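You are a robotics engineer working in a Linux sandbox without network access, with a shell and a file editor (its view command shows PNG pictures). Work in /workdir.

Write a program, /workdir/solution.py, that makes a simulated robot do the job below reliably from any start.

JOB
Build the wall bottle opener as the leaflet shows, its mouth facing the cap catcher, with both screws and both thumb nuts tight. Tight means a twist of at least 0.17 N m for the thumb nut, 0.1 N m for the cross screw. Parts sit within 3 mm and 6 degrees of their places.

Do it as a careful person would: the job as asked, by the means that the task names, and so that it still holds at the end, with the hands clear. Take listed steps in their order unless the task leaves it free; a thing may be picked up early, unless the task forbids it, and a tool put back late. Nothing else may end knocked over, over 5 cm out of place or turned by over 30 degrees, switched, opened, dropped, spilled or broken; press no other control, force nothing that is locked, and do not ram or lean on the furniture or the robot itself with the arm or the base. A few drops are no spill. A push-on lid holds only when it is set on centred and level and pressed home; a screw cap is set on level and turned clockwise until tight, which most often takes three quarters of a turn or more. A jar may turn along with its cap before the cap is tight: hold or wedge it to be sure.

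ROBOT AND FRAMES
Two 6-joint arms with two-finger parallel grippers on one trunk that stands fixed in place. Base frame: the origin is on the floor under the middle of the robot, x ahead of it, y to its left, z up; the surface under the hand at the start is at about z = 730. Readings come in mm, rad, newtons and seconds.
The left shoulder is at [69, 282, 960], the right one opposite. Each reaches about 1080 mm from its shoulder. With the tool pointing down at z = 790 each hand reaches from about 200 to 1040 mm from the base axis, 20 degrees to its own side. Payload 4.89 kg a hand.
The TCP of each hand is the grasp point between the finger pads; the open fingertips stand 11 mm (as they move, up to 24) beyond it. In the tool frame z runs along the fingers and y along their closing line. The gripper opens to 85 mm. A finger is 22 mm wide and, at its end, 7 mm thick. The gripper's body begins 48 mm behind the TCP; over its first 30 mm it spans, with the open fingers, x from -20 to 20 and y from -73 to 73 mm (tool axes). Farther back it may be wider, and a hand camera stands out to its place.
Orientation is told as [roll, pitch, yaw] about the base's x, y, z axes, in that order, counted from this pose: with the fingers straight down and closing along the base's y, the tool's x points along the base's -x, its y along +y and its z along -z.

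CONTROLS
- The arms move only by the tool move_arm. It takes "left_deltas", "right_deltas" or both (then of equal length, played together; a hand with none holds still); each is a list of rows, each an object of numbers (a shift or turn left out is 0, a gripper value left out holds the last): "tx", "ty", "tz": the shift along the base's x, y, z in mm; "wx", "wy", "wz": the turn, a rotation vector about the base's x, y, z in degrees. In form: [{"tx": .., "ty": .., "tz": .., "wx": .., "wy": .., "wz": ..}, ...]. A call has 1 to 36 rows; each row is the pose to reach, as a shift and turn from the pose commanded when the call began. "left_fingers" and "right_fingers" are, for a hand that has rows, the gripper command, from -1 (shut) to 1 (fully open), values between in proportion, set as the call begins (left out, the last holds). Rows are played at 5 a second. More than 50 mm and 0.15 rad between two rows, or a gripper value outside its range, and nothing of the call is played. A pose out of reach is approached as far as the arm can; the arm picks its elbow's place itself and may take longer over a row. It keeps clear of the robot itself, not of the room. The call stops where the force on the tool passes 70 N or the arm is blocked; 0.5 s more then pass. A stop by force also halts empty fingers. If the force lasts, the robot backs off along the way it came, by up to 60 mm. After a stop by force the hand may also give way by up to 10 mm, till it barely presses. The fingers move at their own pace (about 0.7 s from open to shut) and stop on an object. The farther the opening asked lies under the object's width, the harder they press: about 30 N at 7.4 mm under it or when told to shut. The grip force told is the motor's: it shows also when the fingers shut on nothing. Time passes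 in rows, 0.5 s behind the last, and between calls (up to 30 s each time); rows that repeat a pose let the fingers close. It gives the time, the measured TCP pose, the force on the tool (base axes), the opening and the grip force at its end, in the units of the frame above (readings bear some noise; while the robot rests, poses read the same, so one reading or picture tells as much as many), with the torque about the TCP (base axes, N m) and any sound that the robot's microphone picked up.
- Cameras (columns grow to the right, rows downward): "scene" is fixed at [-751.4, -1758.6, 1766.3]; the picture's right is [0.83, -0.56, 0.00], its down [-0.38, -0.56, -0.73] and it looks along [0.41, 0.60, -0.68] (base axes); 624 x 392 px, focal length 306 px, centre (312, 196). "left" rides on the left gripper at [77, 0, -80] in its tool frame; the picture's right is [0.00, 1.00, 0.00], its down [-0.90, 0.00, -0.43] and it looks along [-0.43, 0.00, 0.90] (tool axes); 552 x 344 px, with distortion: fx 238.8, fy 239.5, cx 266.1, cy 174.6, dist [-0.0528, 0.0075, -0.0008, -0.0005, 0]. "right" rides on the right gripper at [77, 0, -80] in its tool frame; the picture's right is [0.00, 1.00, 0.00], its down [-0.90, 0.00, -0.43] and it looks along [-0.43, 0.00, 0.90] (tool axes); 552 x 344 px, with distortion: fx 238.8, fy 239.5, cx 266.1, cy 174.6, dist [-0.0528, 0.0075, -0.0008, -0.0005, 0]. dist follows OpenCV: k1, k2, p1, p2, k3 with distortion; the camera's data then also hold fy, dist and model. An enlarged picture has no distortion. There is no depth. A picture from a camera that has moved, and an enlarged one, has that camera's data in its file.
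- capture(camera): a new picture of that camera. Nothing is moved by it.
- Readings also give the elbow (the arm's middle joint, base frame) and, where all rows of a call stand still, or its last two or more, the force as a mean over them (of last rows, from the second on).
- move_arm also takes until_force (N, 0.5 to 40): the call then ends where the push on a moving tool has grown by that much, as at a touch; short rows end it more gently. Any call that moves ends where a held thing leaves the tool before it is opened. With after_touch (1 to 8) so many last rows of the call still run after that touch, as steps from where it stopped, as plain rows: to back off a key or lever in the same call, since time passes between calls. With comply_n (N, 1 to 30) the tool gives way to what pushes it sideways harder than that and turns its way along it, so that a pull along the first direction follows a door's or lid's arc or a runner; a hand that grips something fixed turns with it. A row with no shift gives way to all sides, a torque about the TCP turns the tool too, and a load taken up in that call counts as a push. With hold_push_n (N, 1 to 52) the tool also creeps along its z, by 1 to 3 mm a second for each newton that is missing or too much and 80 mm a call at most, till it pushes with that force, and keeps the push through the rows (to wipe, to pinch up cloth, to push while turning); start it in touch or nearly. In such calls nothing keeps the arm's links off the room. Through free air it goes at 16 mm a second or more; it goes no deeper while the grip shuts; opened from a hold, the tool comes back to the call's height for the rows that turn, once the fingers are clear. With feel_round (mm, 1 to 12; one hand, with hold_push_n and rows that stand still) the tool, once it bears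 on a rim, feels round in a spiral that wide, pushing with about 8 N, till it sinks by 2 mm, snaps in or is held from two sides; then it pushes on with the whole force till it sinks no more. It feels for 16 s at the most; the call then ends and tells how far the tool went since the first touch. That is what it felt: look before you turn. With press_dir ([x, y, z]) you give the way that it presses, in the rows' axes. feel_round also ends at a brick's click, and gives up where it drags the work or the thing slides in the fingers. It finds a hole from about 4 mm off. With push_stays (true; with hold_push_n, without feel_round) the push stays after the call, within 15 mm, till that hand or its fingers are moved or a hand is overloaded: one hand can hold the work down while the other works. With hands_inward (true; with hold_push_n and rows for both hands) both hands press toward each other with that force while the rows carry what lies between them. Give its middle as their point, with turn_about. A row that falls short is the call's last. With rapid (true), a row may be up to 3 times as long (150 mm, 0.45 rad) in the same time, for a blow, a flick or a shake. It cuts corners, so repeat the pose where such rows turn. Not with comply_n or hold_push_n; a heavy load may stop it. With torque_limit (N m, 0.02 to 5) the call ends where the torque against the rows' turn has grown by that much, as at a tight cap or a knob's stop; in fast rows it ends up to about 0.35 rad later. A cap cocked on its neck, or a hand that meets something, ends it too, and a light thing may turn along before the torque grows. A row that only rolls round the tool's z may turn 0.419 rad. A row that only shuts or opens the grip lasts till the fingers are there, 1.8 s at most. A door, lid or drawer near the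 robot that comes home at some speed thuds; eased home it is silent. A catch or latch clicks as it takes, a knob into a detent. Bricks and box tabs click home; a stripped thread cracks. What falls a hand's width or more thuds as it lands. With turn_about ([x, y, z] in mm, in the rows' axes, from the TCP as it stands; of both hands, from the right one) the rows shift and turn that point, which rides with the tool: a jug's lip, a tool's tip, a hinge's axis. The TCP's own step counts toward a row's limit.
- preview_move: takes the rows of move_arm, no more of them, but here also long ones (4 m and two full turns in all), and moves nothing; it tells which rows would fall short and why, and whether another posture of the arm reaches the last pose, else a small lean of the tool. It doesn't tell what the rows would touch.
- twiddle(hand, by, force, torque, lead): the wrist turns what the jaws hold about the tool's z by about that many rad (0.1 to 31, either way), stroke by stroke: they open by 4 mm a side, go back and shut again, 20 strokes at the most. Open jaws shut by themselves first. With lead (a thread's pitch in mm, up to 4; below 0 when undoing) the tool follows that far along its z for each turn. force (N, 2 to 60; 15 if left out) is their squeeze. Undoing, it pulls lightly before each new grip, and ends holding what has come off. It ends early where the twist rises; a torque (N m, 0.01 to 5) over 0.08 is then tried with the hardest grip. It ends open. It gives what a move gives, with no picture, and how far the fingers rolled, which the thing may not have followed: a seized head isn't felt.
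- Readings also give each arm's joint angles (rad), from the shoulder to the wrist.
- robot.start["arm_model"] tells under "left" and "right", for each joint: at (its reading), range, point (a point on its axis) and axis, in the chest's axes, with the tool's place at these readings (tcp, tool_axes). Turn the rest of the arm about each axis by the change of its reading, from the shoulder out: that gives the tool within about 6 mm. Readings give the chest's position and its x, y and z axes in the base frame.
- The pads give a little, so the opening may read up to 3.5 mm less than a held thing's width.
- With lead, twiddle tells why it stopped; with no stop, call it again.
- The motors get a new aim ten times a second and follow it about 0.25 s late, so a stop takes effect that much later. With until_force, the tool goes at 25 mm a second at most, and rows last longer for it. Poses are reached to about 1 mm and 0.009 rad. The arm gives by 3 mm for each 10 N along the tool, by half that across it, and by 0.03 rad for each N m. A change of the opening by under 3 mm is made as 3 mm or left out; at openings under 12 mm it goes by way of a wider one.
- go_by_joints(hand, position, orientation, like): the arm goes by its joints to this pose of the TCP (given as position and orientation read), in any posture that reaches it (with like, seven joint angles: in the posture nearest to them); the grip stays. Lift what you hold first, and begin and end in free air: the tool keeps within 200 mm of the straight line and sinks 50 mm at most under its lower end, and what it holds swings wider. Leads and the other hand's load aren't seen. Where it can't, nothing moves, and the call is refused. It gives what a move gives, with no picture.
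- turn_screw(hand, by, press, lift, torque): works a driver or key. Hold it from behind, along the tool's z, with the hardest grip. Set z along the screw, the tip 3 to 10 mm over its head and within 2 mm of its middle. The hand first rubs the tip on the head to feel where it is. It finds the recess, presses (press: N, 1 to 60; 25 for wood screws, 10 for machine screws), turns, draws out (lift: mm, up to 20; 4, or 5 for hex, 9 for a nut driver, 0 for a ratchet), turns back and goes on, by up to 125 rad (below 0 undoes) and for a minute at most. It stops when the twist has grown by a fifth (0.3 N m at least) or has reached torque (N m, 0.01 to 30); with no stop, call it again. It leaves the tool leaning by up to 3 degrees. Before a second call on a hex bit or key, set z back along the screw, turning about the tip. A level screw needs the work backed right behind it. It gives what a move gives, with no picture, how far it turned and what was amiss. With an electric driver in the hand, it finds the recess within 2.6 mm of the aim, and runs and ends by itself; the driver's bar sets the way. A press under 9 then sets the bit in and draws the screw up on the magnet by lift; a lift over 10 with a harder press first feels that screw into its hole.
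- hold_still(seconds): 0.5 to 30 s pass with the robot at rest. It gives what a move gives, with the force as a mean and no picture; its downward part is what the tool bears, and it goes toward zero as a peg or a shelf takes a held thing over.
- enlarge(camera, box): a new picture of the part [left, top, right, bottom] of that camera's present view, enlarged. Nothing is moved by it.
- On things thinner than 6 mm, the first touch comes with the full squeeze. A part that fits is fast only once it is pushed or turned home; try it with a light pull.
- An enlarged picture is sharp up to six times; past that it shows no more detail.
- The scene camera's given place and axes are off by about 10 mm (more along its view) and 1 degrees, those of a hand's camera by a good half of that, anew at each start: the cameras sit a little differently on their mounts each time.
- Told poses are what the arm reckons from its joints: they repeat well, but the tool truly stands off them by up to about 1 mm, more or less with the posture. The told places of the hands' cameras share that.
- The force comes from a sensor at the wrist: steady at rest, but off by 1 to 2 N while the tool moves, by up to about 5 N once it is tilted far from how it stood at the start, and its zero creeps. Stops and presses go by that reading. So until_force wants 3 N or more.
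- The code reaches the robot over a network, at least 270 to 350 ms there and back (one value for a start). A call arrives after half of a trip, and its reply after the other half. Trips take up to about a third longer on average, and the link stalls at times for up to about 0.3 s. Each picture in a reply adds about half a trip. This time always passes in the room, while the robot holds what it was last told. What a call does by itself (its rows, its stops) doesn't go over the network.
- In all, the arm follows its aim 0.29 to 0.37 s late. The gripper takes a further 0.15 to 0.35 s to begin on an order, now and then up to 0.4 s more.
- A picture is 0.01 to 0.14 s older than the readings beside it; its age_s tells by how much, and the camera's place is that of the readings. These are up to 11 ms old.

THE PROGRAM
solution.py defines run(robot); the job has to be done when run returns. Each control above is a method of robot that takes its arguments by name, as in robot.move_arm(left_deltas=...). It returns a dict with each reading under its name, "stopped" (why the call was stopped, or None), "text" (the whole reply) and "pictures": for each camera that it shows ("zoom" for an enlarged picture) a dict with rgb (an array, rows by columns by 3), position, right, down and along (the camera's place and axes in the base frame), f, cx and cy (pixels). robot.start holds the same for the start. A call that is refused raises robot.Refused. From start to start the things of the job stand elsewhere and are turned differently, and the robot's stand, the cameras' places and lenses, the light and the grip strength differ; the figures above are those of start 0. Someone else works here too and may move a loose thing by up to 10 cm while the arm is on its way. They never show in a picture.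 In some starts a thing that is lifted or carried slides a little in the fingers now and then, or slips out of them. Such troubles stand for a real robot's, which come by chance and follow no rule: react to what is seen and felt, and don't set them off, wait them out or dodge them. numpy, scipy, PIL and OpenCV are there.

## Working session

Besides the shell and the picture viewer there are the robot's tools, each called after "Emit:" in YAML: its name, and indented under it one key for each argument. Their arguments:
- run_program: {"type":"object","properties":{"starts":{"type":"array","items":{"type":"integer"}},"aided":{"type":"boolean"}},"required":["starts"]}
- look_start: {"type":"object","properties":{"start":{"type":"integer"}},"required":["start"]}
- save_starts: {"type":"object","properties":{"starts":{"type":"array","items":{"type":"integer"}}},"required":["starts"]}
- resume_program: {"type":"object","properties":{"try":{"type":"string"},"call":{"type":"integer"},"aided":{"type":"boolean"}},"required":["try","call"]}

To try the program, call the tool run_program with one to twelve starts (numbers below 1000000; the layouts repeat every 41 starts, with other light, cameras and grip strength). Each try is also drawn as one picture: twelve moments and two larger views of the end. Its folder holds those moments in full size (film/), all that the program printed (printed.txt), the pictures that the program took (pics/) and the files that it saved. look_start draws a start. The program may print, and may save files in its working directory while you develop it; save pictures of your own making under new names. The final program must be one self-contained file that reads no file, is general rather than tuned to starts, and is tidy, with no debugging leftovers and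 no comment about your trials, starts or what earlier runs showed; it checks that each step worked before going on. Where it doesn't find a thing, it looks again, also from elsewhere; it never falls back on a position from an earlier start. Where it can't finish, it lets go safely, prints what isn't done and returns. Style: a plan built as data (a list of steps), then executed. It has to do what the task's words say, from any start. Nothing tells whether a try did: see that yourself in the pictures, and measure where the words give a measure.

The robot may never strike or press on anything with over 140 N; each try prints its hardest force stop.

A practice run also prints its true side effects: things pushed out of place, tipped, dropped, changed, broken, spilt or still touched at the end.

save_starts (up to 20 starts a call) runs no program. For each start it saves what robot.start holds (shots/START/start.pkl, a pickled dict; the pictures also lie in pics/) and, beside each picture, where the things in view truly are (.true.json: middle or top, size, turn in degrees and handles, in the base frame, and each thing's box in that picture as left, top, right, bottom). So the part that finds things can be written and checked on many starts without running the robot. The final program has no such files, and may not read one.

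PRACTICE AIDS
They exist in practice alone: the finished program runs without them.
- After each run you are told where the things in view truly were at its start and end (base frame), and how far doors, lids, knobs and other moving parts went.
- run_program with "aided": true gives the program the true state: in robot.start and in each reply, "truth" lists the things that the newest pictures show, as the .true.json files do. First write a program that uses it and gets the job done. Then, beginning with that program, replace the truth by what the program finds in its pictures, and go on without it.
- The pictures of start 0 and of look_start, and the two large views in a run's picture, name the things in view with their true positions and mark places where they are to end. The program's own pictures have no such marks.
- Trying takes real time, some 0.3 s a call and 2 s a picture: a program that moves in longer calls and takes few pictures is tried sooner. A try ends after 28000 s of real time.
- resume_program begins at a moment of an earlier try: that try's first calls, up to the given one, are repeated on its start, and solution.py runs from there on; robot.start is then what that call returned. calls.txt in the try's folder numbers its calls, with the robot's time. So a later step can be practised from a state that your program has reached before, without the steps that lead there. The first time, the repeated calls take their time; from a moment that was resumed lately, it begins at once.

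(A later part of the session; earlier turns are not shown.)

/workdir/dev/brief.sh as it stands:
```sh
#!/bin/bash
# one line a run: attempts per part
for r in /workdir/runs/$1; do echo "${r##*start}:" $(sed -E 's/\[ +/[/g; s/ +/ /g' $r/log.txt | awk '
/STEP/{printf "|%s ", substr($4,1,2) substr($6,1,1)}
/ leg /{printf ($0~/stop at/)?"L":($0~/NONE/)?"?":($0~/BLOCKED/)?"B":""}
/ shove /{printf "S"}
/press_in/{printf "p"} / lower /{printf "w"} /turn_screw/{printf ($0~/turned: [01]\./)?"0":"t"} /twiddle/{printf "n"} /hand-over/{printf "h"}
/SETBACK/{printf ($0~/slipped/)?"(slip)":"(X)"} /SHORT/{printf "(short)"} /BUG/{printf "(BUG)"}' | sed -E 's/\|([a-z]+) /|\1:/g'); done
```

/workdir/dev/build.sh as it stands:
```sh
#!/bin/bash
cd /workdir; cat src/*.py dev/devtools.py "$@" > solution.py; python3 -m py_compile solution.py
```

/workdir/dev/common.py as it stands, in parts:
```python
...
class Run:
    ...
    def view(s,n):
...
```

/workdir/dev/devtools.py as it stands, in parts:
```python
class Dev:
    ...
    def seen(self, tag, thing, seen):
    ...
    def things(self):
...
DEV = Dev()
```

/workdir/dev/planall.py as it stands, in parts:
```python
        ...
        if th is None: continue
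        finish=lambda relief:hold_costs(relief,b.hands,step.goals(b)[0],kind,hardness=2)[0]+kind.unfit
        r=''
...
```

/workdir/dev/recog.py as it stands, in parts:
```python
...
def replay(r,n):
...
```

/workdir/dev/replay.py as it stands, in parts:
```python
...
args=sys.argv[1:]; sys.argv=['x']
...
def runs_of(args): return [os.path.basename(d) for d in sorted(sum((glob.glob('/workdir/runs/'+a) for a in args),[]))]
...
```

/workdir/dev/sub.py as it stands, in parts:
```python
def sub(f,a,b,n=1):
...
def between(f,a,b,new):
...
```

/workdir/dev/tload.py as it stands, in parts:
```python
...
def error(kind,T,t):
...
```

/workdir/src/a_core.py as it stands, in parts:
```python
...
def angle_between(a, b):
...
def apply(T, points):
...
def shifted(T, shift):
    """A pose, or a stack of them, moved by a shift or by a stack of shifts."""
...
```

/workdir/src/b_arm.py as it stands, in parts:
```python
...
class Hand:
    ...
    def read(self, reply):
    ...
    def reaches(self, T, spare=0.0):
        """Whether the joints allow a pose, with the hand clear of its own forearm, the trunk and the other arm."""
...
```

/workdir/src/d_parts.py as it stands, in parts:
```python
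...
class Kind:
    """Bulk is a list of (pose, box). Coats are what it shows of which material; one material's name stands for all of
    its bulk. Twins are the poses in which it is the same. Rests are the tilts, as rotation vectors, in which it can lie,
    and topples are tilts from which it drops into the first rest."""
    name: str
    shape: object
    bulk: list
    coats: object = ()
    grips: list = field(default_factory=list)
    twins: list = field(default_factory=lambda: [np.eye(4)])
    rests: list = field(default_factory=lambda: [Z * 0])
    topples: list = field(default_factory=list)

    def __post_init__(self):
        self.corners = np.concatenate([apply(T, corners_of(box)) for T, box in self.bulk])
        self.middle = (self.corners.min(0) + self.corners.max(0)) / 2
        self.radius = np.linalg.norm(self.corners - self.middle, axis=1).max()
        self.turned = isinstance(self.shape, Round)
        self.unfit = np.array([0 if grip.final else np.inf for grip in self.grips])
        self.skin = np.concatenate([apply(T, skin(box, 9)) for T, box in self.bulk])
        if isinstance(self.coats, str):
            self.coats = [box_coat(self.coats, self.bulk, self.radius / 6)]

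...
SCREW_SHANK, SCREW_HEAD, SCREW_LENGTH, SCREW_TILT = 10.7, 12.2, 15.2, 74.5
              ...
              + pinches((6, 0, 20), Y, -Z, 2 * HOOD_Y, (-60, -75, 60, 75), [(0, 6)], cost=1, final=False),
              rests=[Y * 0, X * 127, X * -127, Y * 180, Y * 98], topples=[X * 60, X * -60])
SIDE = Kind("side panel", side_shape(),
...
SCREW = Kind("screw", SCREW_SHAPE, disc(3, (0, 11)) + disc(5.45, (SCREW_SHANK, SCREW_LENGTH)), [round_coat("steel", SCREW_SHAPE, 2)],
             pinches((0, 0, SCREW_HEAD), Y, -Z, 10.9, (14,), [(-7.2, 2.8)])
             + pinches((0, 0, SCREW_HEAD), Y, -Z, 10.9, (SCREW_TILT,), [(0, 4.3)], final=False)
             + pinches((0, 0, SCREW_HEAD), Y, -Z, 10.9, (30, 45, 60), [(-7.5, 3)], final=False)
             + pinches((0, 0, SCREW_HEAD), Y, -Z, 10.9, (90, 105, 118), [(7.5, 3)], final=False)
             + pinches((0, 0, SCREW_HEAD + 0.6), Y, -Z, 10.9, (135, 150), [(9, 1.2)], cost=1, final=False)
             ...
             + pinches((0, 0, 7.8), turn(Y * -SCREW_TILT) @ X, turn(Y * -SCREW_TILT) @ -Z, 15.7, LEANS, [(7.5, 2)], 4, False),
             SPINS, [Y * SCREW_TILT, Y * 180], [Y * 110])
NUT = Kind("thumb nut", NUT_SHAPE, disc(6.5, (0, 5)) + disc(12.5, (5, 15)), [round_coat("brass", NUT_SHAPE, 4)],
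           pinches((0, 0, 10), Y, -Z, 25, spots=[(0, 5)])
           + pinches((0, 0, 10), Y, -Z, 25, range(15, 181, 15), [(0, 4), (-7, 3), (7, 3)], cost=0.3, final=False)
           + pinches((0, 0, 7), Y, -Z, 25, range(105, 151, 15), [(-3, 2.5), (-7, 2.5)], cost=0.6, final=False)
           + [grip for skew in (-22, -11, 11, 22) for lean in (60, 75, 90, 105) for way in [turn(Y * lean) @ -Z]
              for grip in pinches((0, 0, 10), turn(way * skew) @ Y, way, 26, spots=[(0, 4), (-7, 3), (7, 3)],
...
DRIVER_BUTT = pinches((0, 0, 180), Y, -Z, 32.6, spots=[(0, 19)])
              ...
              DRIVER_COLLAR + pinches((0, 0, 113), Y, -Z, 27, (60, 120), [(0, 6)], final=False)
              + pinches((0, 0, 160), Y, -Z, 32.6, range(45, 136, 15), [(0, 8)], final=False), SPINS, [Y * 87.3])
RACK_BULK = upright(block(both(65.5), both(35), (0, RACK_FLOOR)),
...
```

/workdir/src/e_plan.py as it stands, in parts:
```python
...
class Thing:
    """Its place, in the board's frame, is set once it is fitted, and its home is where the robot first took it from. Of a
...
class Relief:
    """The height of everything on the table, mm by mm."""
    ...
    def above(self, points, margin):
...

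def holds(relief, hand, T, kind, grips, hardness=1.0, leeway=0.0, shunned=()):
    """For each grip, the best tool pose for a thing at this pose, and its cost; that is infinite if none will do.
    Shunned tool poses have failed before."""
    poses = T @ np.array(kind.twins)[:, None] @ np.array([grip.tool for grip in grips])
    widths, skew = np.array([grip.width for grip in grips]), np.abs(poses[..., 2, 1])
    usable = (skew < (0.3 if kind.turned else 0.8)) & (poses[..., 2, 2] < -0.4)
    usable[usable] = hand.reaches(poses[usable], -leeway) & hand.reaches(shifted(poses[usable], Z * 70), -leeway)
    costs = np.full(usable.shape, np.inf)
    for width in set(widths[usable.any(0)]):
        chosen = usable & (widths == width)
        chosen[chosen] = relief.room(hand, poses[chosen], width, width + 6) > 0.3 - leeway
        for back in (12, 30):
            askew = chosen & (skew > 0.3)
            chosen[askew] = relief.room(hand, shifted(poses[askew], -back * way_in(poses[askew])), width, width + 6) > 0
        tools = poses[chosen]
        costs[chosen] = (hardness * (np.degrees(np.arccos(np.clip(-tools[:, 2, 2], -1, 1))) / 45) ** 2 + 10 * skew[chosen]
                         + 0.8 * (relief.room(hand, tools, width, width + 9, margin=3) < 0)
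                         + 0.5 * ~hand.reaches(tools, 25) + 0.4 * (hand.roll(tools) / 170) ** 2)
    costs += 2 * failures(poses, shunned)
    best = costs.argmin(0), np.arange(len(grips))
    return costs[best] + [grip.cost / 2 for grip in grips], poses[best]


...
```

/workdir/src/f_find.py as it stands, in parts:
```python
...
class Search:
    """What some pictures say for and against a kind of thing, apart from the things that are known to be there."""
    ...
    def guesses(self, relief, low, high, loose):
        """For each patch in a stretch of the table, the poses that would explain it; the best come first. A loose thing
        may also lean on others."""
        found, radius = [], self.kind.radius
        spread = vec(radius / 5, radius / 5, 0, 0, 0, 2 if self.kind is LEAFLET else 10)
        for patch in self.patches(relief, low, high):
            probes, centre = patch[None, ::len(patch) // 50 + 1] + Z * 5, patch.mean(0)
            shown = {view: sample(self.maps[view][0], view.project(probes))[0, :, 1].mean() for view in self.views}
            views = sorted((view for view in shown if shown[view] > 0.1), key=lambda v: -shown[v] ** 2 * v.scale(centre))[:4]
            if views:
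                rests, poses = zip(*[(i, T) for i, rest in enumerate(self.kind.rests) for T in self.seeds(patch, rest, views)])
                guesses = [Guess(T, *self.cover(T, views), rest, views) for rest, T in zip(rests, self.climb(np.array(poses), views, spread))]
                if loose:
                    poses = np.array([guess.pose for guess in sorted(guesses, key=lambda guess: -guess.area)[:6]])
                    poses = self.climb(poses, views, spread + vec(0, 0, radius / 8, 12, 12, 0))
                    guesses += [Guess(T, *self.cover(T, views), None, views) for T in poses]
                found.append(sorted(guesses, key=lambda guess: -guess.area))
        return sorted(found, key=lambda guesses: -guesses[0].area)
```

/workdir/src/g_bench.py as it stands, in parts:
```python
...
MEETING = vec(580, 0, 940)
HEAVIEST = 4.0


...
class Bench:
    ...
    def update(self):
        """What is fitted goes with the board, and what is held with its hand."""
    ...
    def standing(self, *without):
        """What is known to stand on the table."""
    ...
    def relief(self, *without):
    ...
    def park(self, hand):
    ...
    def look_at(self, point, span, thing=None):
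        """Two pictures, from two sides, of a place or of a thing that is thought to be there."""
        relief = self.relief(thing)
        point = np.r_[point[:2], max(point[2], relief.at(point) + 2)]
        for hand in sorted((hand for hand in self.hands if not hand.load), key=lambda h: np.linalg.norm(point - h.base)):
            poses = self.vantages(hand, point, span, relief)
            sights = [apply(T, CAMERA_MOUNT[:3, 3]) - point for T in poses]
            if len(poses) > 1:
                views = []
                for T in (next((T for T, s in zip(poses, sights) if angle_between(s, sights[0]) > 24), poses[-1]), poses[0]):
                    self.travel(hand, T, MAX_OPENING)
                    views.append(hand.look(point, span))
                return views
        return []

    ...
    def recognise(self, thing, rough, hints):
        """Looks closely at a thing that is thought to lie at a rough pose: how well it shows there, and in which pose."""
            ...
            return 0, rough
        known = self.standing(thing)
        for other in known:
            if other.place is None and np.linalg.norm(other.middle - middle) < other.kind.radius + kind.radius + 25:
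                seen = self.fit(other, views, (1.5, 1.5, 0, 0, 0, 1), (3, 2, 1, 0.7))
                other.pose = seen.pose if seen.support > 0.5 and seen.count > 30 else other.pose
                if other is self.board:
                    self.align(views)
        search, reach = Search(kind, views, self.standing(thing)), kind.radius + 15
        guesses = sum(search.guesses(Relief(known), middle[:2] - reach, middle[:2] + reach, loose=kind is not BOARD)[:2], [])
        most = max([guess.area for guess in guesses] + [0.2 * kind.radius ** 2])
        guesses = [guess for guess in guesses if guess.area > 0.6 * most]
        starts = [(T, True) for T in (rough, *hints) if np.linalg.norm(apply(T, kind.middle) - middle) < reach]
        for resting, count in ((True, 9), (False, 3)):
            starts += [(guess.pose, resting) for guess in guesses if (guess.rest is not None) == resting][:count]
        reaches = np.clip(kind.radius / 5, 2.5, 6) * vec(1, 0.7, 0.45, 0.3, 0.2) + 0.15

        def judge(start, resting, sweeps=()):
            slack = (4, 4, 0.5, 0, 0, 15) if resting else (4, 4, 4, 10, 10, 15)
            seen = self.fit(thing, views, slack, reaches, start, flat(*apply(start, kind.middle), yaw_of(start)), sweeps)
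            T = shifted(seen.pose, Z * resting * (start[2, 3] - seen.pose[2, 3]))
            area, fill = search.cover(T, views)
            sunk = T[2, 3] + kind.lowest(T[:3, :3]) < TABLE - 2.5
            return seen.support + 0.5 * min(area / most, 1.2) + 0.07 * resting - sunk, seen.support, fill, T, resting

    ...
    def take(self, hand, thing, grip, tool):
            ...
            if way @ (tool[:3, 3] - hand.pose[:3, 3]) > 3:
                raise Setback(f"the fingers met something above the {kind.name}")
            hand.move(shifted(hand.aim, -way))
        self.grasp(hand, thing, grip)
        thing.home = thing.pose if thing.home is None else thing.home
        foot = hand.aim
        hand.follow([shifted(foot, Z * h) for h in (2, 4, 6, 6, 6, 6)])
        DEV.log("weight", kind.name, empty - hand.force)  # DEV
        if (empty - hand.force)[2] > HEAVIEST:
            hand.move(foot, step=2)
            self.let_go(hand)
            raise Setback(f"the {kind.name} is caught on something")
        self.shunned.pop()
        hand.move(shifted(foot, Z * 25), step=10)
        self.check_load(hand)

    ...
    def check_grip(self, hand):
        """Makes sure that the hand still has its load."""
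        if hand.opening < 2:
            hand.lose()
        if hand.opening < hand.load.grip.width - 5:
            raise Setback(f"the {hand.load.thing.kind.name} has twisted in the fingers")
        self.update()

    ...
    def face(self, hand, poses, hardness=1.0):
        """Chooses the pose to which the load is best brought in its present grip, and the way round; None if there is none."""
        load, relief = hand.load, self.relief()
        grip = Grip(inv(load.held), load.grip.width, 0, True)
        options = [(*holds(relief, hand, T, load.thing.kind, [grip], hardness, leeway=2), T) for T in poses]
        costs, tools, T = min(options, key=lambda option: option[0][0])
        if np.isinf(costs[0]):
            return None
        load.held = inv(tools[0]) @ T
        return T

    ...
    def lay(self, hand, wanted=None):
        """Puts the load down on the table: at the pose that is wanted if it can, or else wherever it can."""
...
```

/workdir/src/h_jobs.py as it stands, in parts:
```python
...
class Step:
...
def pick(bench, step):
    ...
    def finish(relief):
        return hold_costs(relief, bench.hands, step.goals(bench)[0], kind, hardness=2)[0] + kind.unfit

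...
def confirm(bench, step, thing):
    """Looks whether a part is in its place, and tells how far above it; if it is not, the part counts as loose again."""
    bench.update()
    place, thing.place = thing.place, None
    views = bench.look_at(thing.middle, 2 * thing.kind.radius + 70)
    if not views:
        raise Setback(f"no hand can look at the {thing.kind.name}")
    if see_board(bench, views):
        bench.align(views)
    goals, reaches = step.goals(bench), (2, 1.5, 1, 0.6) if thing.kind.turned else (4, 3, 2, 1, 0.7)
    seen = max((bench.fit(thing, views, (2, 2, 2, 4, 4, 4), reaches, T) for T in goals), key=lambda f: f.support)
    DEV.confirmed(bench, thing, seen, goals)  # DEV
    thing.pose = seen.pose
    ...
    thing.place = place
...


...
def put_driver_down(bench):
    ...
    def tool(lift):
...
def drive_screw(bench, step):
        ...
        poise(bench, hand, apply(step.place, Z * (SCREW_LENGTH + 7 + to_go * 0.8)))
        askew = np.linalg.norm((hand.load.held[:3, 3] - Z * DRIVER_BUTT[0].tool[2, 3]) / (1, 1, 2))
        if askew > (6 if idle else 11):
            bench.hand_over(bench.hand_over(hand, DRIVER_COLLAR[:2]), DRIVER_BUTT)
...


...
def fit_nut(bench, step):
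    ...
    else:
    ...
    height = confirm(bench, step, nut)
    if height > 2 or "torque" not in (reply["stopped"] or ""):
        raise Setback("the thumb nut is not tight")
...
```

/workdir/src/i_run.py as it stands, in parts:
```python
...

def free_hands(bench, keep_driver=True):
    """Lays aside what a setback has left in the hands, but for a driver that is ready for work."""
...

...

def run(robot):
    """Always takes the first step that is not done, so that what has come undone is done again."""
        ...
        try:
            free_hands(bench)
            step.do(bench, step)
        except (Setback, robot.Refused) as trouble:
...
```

```bash
cd /workdir && cat > /tmp/e.py <<'EOF'
exec(open('/workdir/dev/sub.py').read())
sub('d','''    and topples are tilts from which it drops into the first rest."""''','''    topples are tilts from which it drops into the first rest, and perches are tilts in which it stays only by chance."""''')
sub('d','''    topples: list = field(default_factory=list)
''','''    topples: list = field(default_factory=list)
    perches: list = field(default_factory=list)
    weight: float = 0.5
''')
sub('d','SPINS, [Y * SCREW_TILT, Y * 180], [Y * 110])','SPINS, [Y * SCREW_TILT, Y * 180], topples=[Y * 110], perches=[Y * 0])')
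sub('d','topples=[X * 60, X * -60])','topples=[X * 60, X * -60], weight=2.8)')
sub('d','SPINS, [Y * 87.3])','SPINS, [Y * 87.3], weight=1.2)')
sub('f','for i, rest in enumerate(self.kind.rests) for T in','for i, rest in enumerate(self.kind.rests + self.kind.perches) for T in')
sub('g','HEAVIEST = 4.0\n','')
sub('g','if (empty - hand.force)[2] > HEAVIEST:','if (empty - hand.force)[2] > kind.weight + 2.8:')
sub('g','''        search, reach = Search(kind, views, self.standing(thing)), kind.radius + 15
        guesses = sum(search.guesses(Relief(known), middle''','''        search, relief, reach = Search(kind, views, self.standing(thing)), Relief(known), kind.radius + 15
        guesses = sum(search.guesses(relief, middle''')
sub('g','''            return seen.support + 0.5 * min(area / most, 1.2) + 0.07 * resting - sunk, seen.support, fill, T, resting''',
'''            floats = relief.above(apply(T, kind.skin), 1) > 2.5
            merit = seen.support + 0.5 * min(area / most, 1.2) + 0.07 * resting - sunk - 0.3 * floats
            return merit, seen.support, fill, T, resting''')
sub('g','angle_between(s, sights[0]) > 24','angle_between(s, sights[0]) > 34')
sub('g','''        if hand.opening < hand.load.grip.width - 5:''','''        if hand.opening < hand.load.grip.width - 5 and hand.load.grip not in DRIVER_BUTT:''')
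sub('h','''        askew = np.linalg.norm((hand.load.held[:3, 3] - Z * DRIVER_BUTT[0].tool[2, 3]) / (1, 1, 2))
        if askew > (6 if idle else 11):''','''        x, y, crept = hand.load.held[:3, 3] - Z * DRIVER_BUTT[0].tool[2, 3]
        if np.hypot(x, y) > (6 if idle else 11) or not -15 < crept < 6:''')
sub('h','if height > 2 or "torque"','if height > 3.2 or "torque"')
sub('h','''for T in goals), key=lambda f: f.support)''','''for T in goals), key=lambda f: f.support * f.count)''')
sub('e','def holds(relief, hand, T, kind, grips, hardness=1.0, leeway=0.0, shunned=()):','def holds(relief, hand, T, kind, grips, hardness=1.0, spare=0.0, shunned=()):')
sub('e','''    Shunned tool poses have failed before."""''','''    Spare is the reach to be kept in hand; below zero it also lets the fingers graze. Shunned tool poses have failed before."""''')
sub('e','hand.reaches(poses[usable], -leeway) & hand.reaches(shifted(poses[usable], Z * 70), -leeway)','hand.reaches(poses[usable], spare) & hand.reaches(shifted(poses[usable], Z * 70), spare)')
sub('e','> 0.3 - leeway','> 0.3 + min(spare, 0)')
sub('g','hardness, leeway=2), T)','hardness, spare=-2), T)')
sub('h','kind, hardness=2)[0] + kind.unfit','kind, hardness=2, spare=5)[0] + kind.unfit')
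EOF
python3 /tmp/e.py; sed -i 's/kind,hardness=2)/kind,hardness=2,spare=5)/' dev/planall.py; cat dev/rall.py
```

```text
"""rall.py KIND RUN... : re-runs every recognise of a kind"""
__name__='x'
import sys
args=sys.argv[1:]; sys.argv=['x']
exec(open('/workdir/dev/recog.py').read())
for name in args[1:]:
    r=Run(name)
    for row in r.rows:
        if row['what']=='state' and 'index' in row and args[0] in row['things'][row['index']][0]:
            th,ok,views,out=replay(r,row['n'])
            best=max(out['found'],key=lambda e:e[0])
            print(name,row['n'],ok,np.round(best[:3],2),apply(best[3],th.kind.middle).round(),DEV.error(th.kind,best[3]),np.round([f[1] for f in out['found']],2),flush=True)
```

```bash
cd /workdir && (SEED=1 python3 dev/planall.py $(seq 0 20) > /tmp/a.txt & SEED=1 python3 dev/planall.py $(seq 21 40) > /tmp/b.txt; wait; cat /tmp/a.txt /tmp/b.txt)
```

```text
2 thu:FAIL[986. -33. 740.]
9 sla:(aside thumb nut)r0
12 sla:(aside thumb nut)r0
14 drv[-100   14]:(board0.6)l12
17 scr:(board0.2)(board0.0)r0*l60
21 scr:(board0.0)l60
25 scr:(aside slat)l0*l60
26 sla:(shove)(shove)r30*r0
34 thu:r45*r30*r41
37 thu:FAIL[917. -37. 742.]
39 scr:(board0.0)l60
```

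```bash
cd /workdir && python3 dev/rall.py screw 025_start121 2>&1 | grep -v screwdriver | sed -E 's/\[ +/[/g; s/ +/ /g; s/\[[0-9. ]+\]$//' | cut -c1-150
```

```text
Traceback (most recent call last):
 File "/workdir/dev/rall.py", line 10, in <module>
 th,ok,views,out=replay(r,row['n'])
 ~~~~~~^^^^^^^^^^^^
 File "<string>", line 11, in replay
KeyError: 'index'
```

```bash
cd /workdir && cat dev/recog.py; grep -n "def things" -A12 dev/common.py
```

```text
"""recog.py RUN n : re-runs recognise on saved pictures"""
__name__='x'
exec(open('/workdir/dev/planall.py').read())
def replay(r,n):
    things,st=r.things(n); rb=Rb(); rb.start=pickle.load(open('shots/0/start.pkl','rb')); b=Bench(rb); b.things=things
    views=[r.view(n-1),r.view(n)]; b.look_at=lambda *a:views
    DEV.latest=r.meta[n]['truth'] or []
    out={}
    def rec(bench,thing,views,found,starts): out.update(found=found,starts=starts)
    DEV.recognised=rec
    th=things[st['index']]; ok=b.recognise(th,st['rough'],())
    return th,ok,views,out
if sys.argv[0].endswith('recog.py'):
    r=Run(sys.argv[1]); th,ok,views,out=replay(r,int(sys.argv[2]))
    for f,s in zip(out['found'],out['starts']): print(np.round(f[:3],2),s[1],DEV.error(th.kind,s[0]),'->',DEV.error(th.kind,f[3]))
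    show([draw(v,[(th.kind.shape,th.pose)]) for v in views],2)
53:    def things(s,n):
54-        r=[r for r in s.rows if r['what']=='state' and r['n']<=n][-1]
55-        return [Thing(KINDS[k],T,place,lost=lost) for k,T,place,lost in r['things']],r
56-KINDS={k.name:k for k in list(globals().values()) if isinstance(k,Kind)}
```

```bash
cd /workdir && cat > dev/rall.py <<'EOF'
"""rall.py KIND RUNGLOB... : re-runs every recognise of a kind; prints the wrong ones"""
exec(open('/workdir/dev/replay.py').read())
tot=bad=0
for name in runs_of(args[1:]):
    r=Run(name)
    for row in r.rows:
        if row['what']=='state' and 'index' in row and args[0]==row['things'][row['index']][0]:
            n=row['n']; b=Bench(rb); b.things=[Thing(KINDS[k],T,place,lost=lost) for k,T,place,lost in row['things']]
            views=[r.view(n-1),r.view(n)]; b.look_at=lambda *a:views; DEV.latest=r.meta[n]['truth'] or []; out={}
            DEV.recognised=lambda bench,thing,views,found,starts:out.update(found=found)
            th=b.things[row['index']]; th.place=None; ok,T=b.recognise(th,row['rough'],())
            ts=[t for t in DEV.latest if DEV.NAMES.get(t['name']) is th.kind]
            if not ts: continue
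            m=apply(T,th.kind.middle); t=min(ts,key=lambda t:np.linalg.norm(m-t['centre'])); e=np.linalg.norm(m-t['centre'])
            if np.linalg.norm(apply(row['rough'],th.kind.middle)-t['centre'])>25: continue
            tot+=1; d=abs(angle_between(T[:3,2],Z)-t['tilt'])
            if e>2.6 or (d>12 and th.kind in (SCREW,NUT)) or ok<0.47 or os.environ.get('ALL'):
                bad+=1; print(name,n,'ok',round(ok,2),m.round(),DEV.error(th.kind,T),flush=True)
print(tot,'cases',bad,'shown')
EOF
(python3 dev/rall.py screw '025_start1*' > /tmp/a.txt 2>&1 & python3 dev/rall.py screw '025_start[2-9]*' '024_start[58]*' > /tmp/b.txt 2>&1; wait; cat /tmp/a.txt /tmp/b.txt | sed -E 's/\[ +/[/g; s/ +/ /g')
```

```text
025_start105 57 ok 0.45 [580. 140. 734.] err [-0.3 0.2 0.4] yaw 46 tilt 74/74
025_start121 147 ok 0.57 [784. 166. 756.] err [-1.2 0.5 1.7] yaw 95 tilt 74/39
025_start121 155 ok 0.73 [784. 171. 753.] err [-1.6 1.3 -1.4] yaw -3 tilt 10/35
025_start121 158 ok 0.75 [785. 172. 753.] err [-1.3 1.7 -0.9] yaw 10 tilt 8/35
025_start121 161 ok 0.69 [792. 171. 759.] err [1.8 0.1 4.9] yaw -107 tilt 180/40
025_start121 164 ok 0.75 [790. 171. 754.] err [0.4 -0.5 0.2] yaw -133 tilt 162/40
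025_start121 170 ok 0.69 [791. 171. 759.] err [0.7 1. 4.5] yaw -170 tilt 169/42
39 cases 7 shown
025_start98 39 ok 0.46 [538. 201. 734.] err [0.5 0.1 0.4] yaw 74 tilt 74/74
88 cases 1 shown
```

```bash
cd /workdir && cat > /tmp/e.py <<'EOF'
exec(open('/workdir/dev/sub.py').read())
between('i','def free_hands(','def run(robot)','''def free_hands(bench, keep_driver):
    """Lays aside what a setback has left in the hands. A driver that is ready for work may be kept."""
    if not keep_driver:
        with suppress(Setback):
            put_driver_down(bench)
    for hand in bench.hands:
        if hand.load and not (keep_driver and hand.load.grip in DRIVER_BUTT):
            bench.lay(hand)


def stand_clear(bench):
    """Empties the hands and moves them out of the way."""
    for _ in range(4):
        with suppress(Setback, bench.robot.Refused):
            free_hands(bench, keep_driver=False)
            for hand in bench.hands:
                bench.park(hand)
            return


''')
sub('i','            free_hands(bench)\n','            free_hands(bench, keep_driver=tries[step] % 4 > 0)\n')
sub('g','hardness, spare=-2), T)','hardness, -2, self.shunned), T)')
EOF
python3 /tmp/e.py; dev/build.sh && python3 dev/names.py | grep -v "unused local"; cp -r src old/src_ctx8b
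```

```text
unused globals ['FREE', 'LEVEL', 'SIDE_X', 'run']
unused methods []
unread attrs ['calls', 'known', 'squeeze']
unknown attrs ['NAMES']
long lines 95
```

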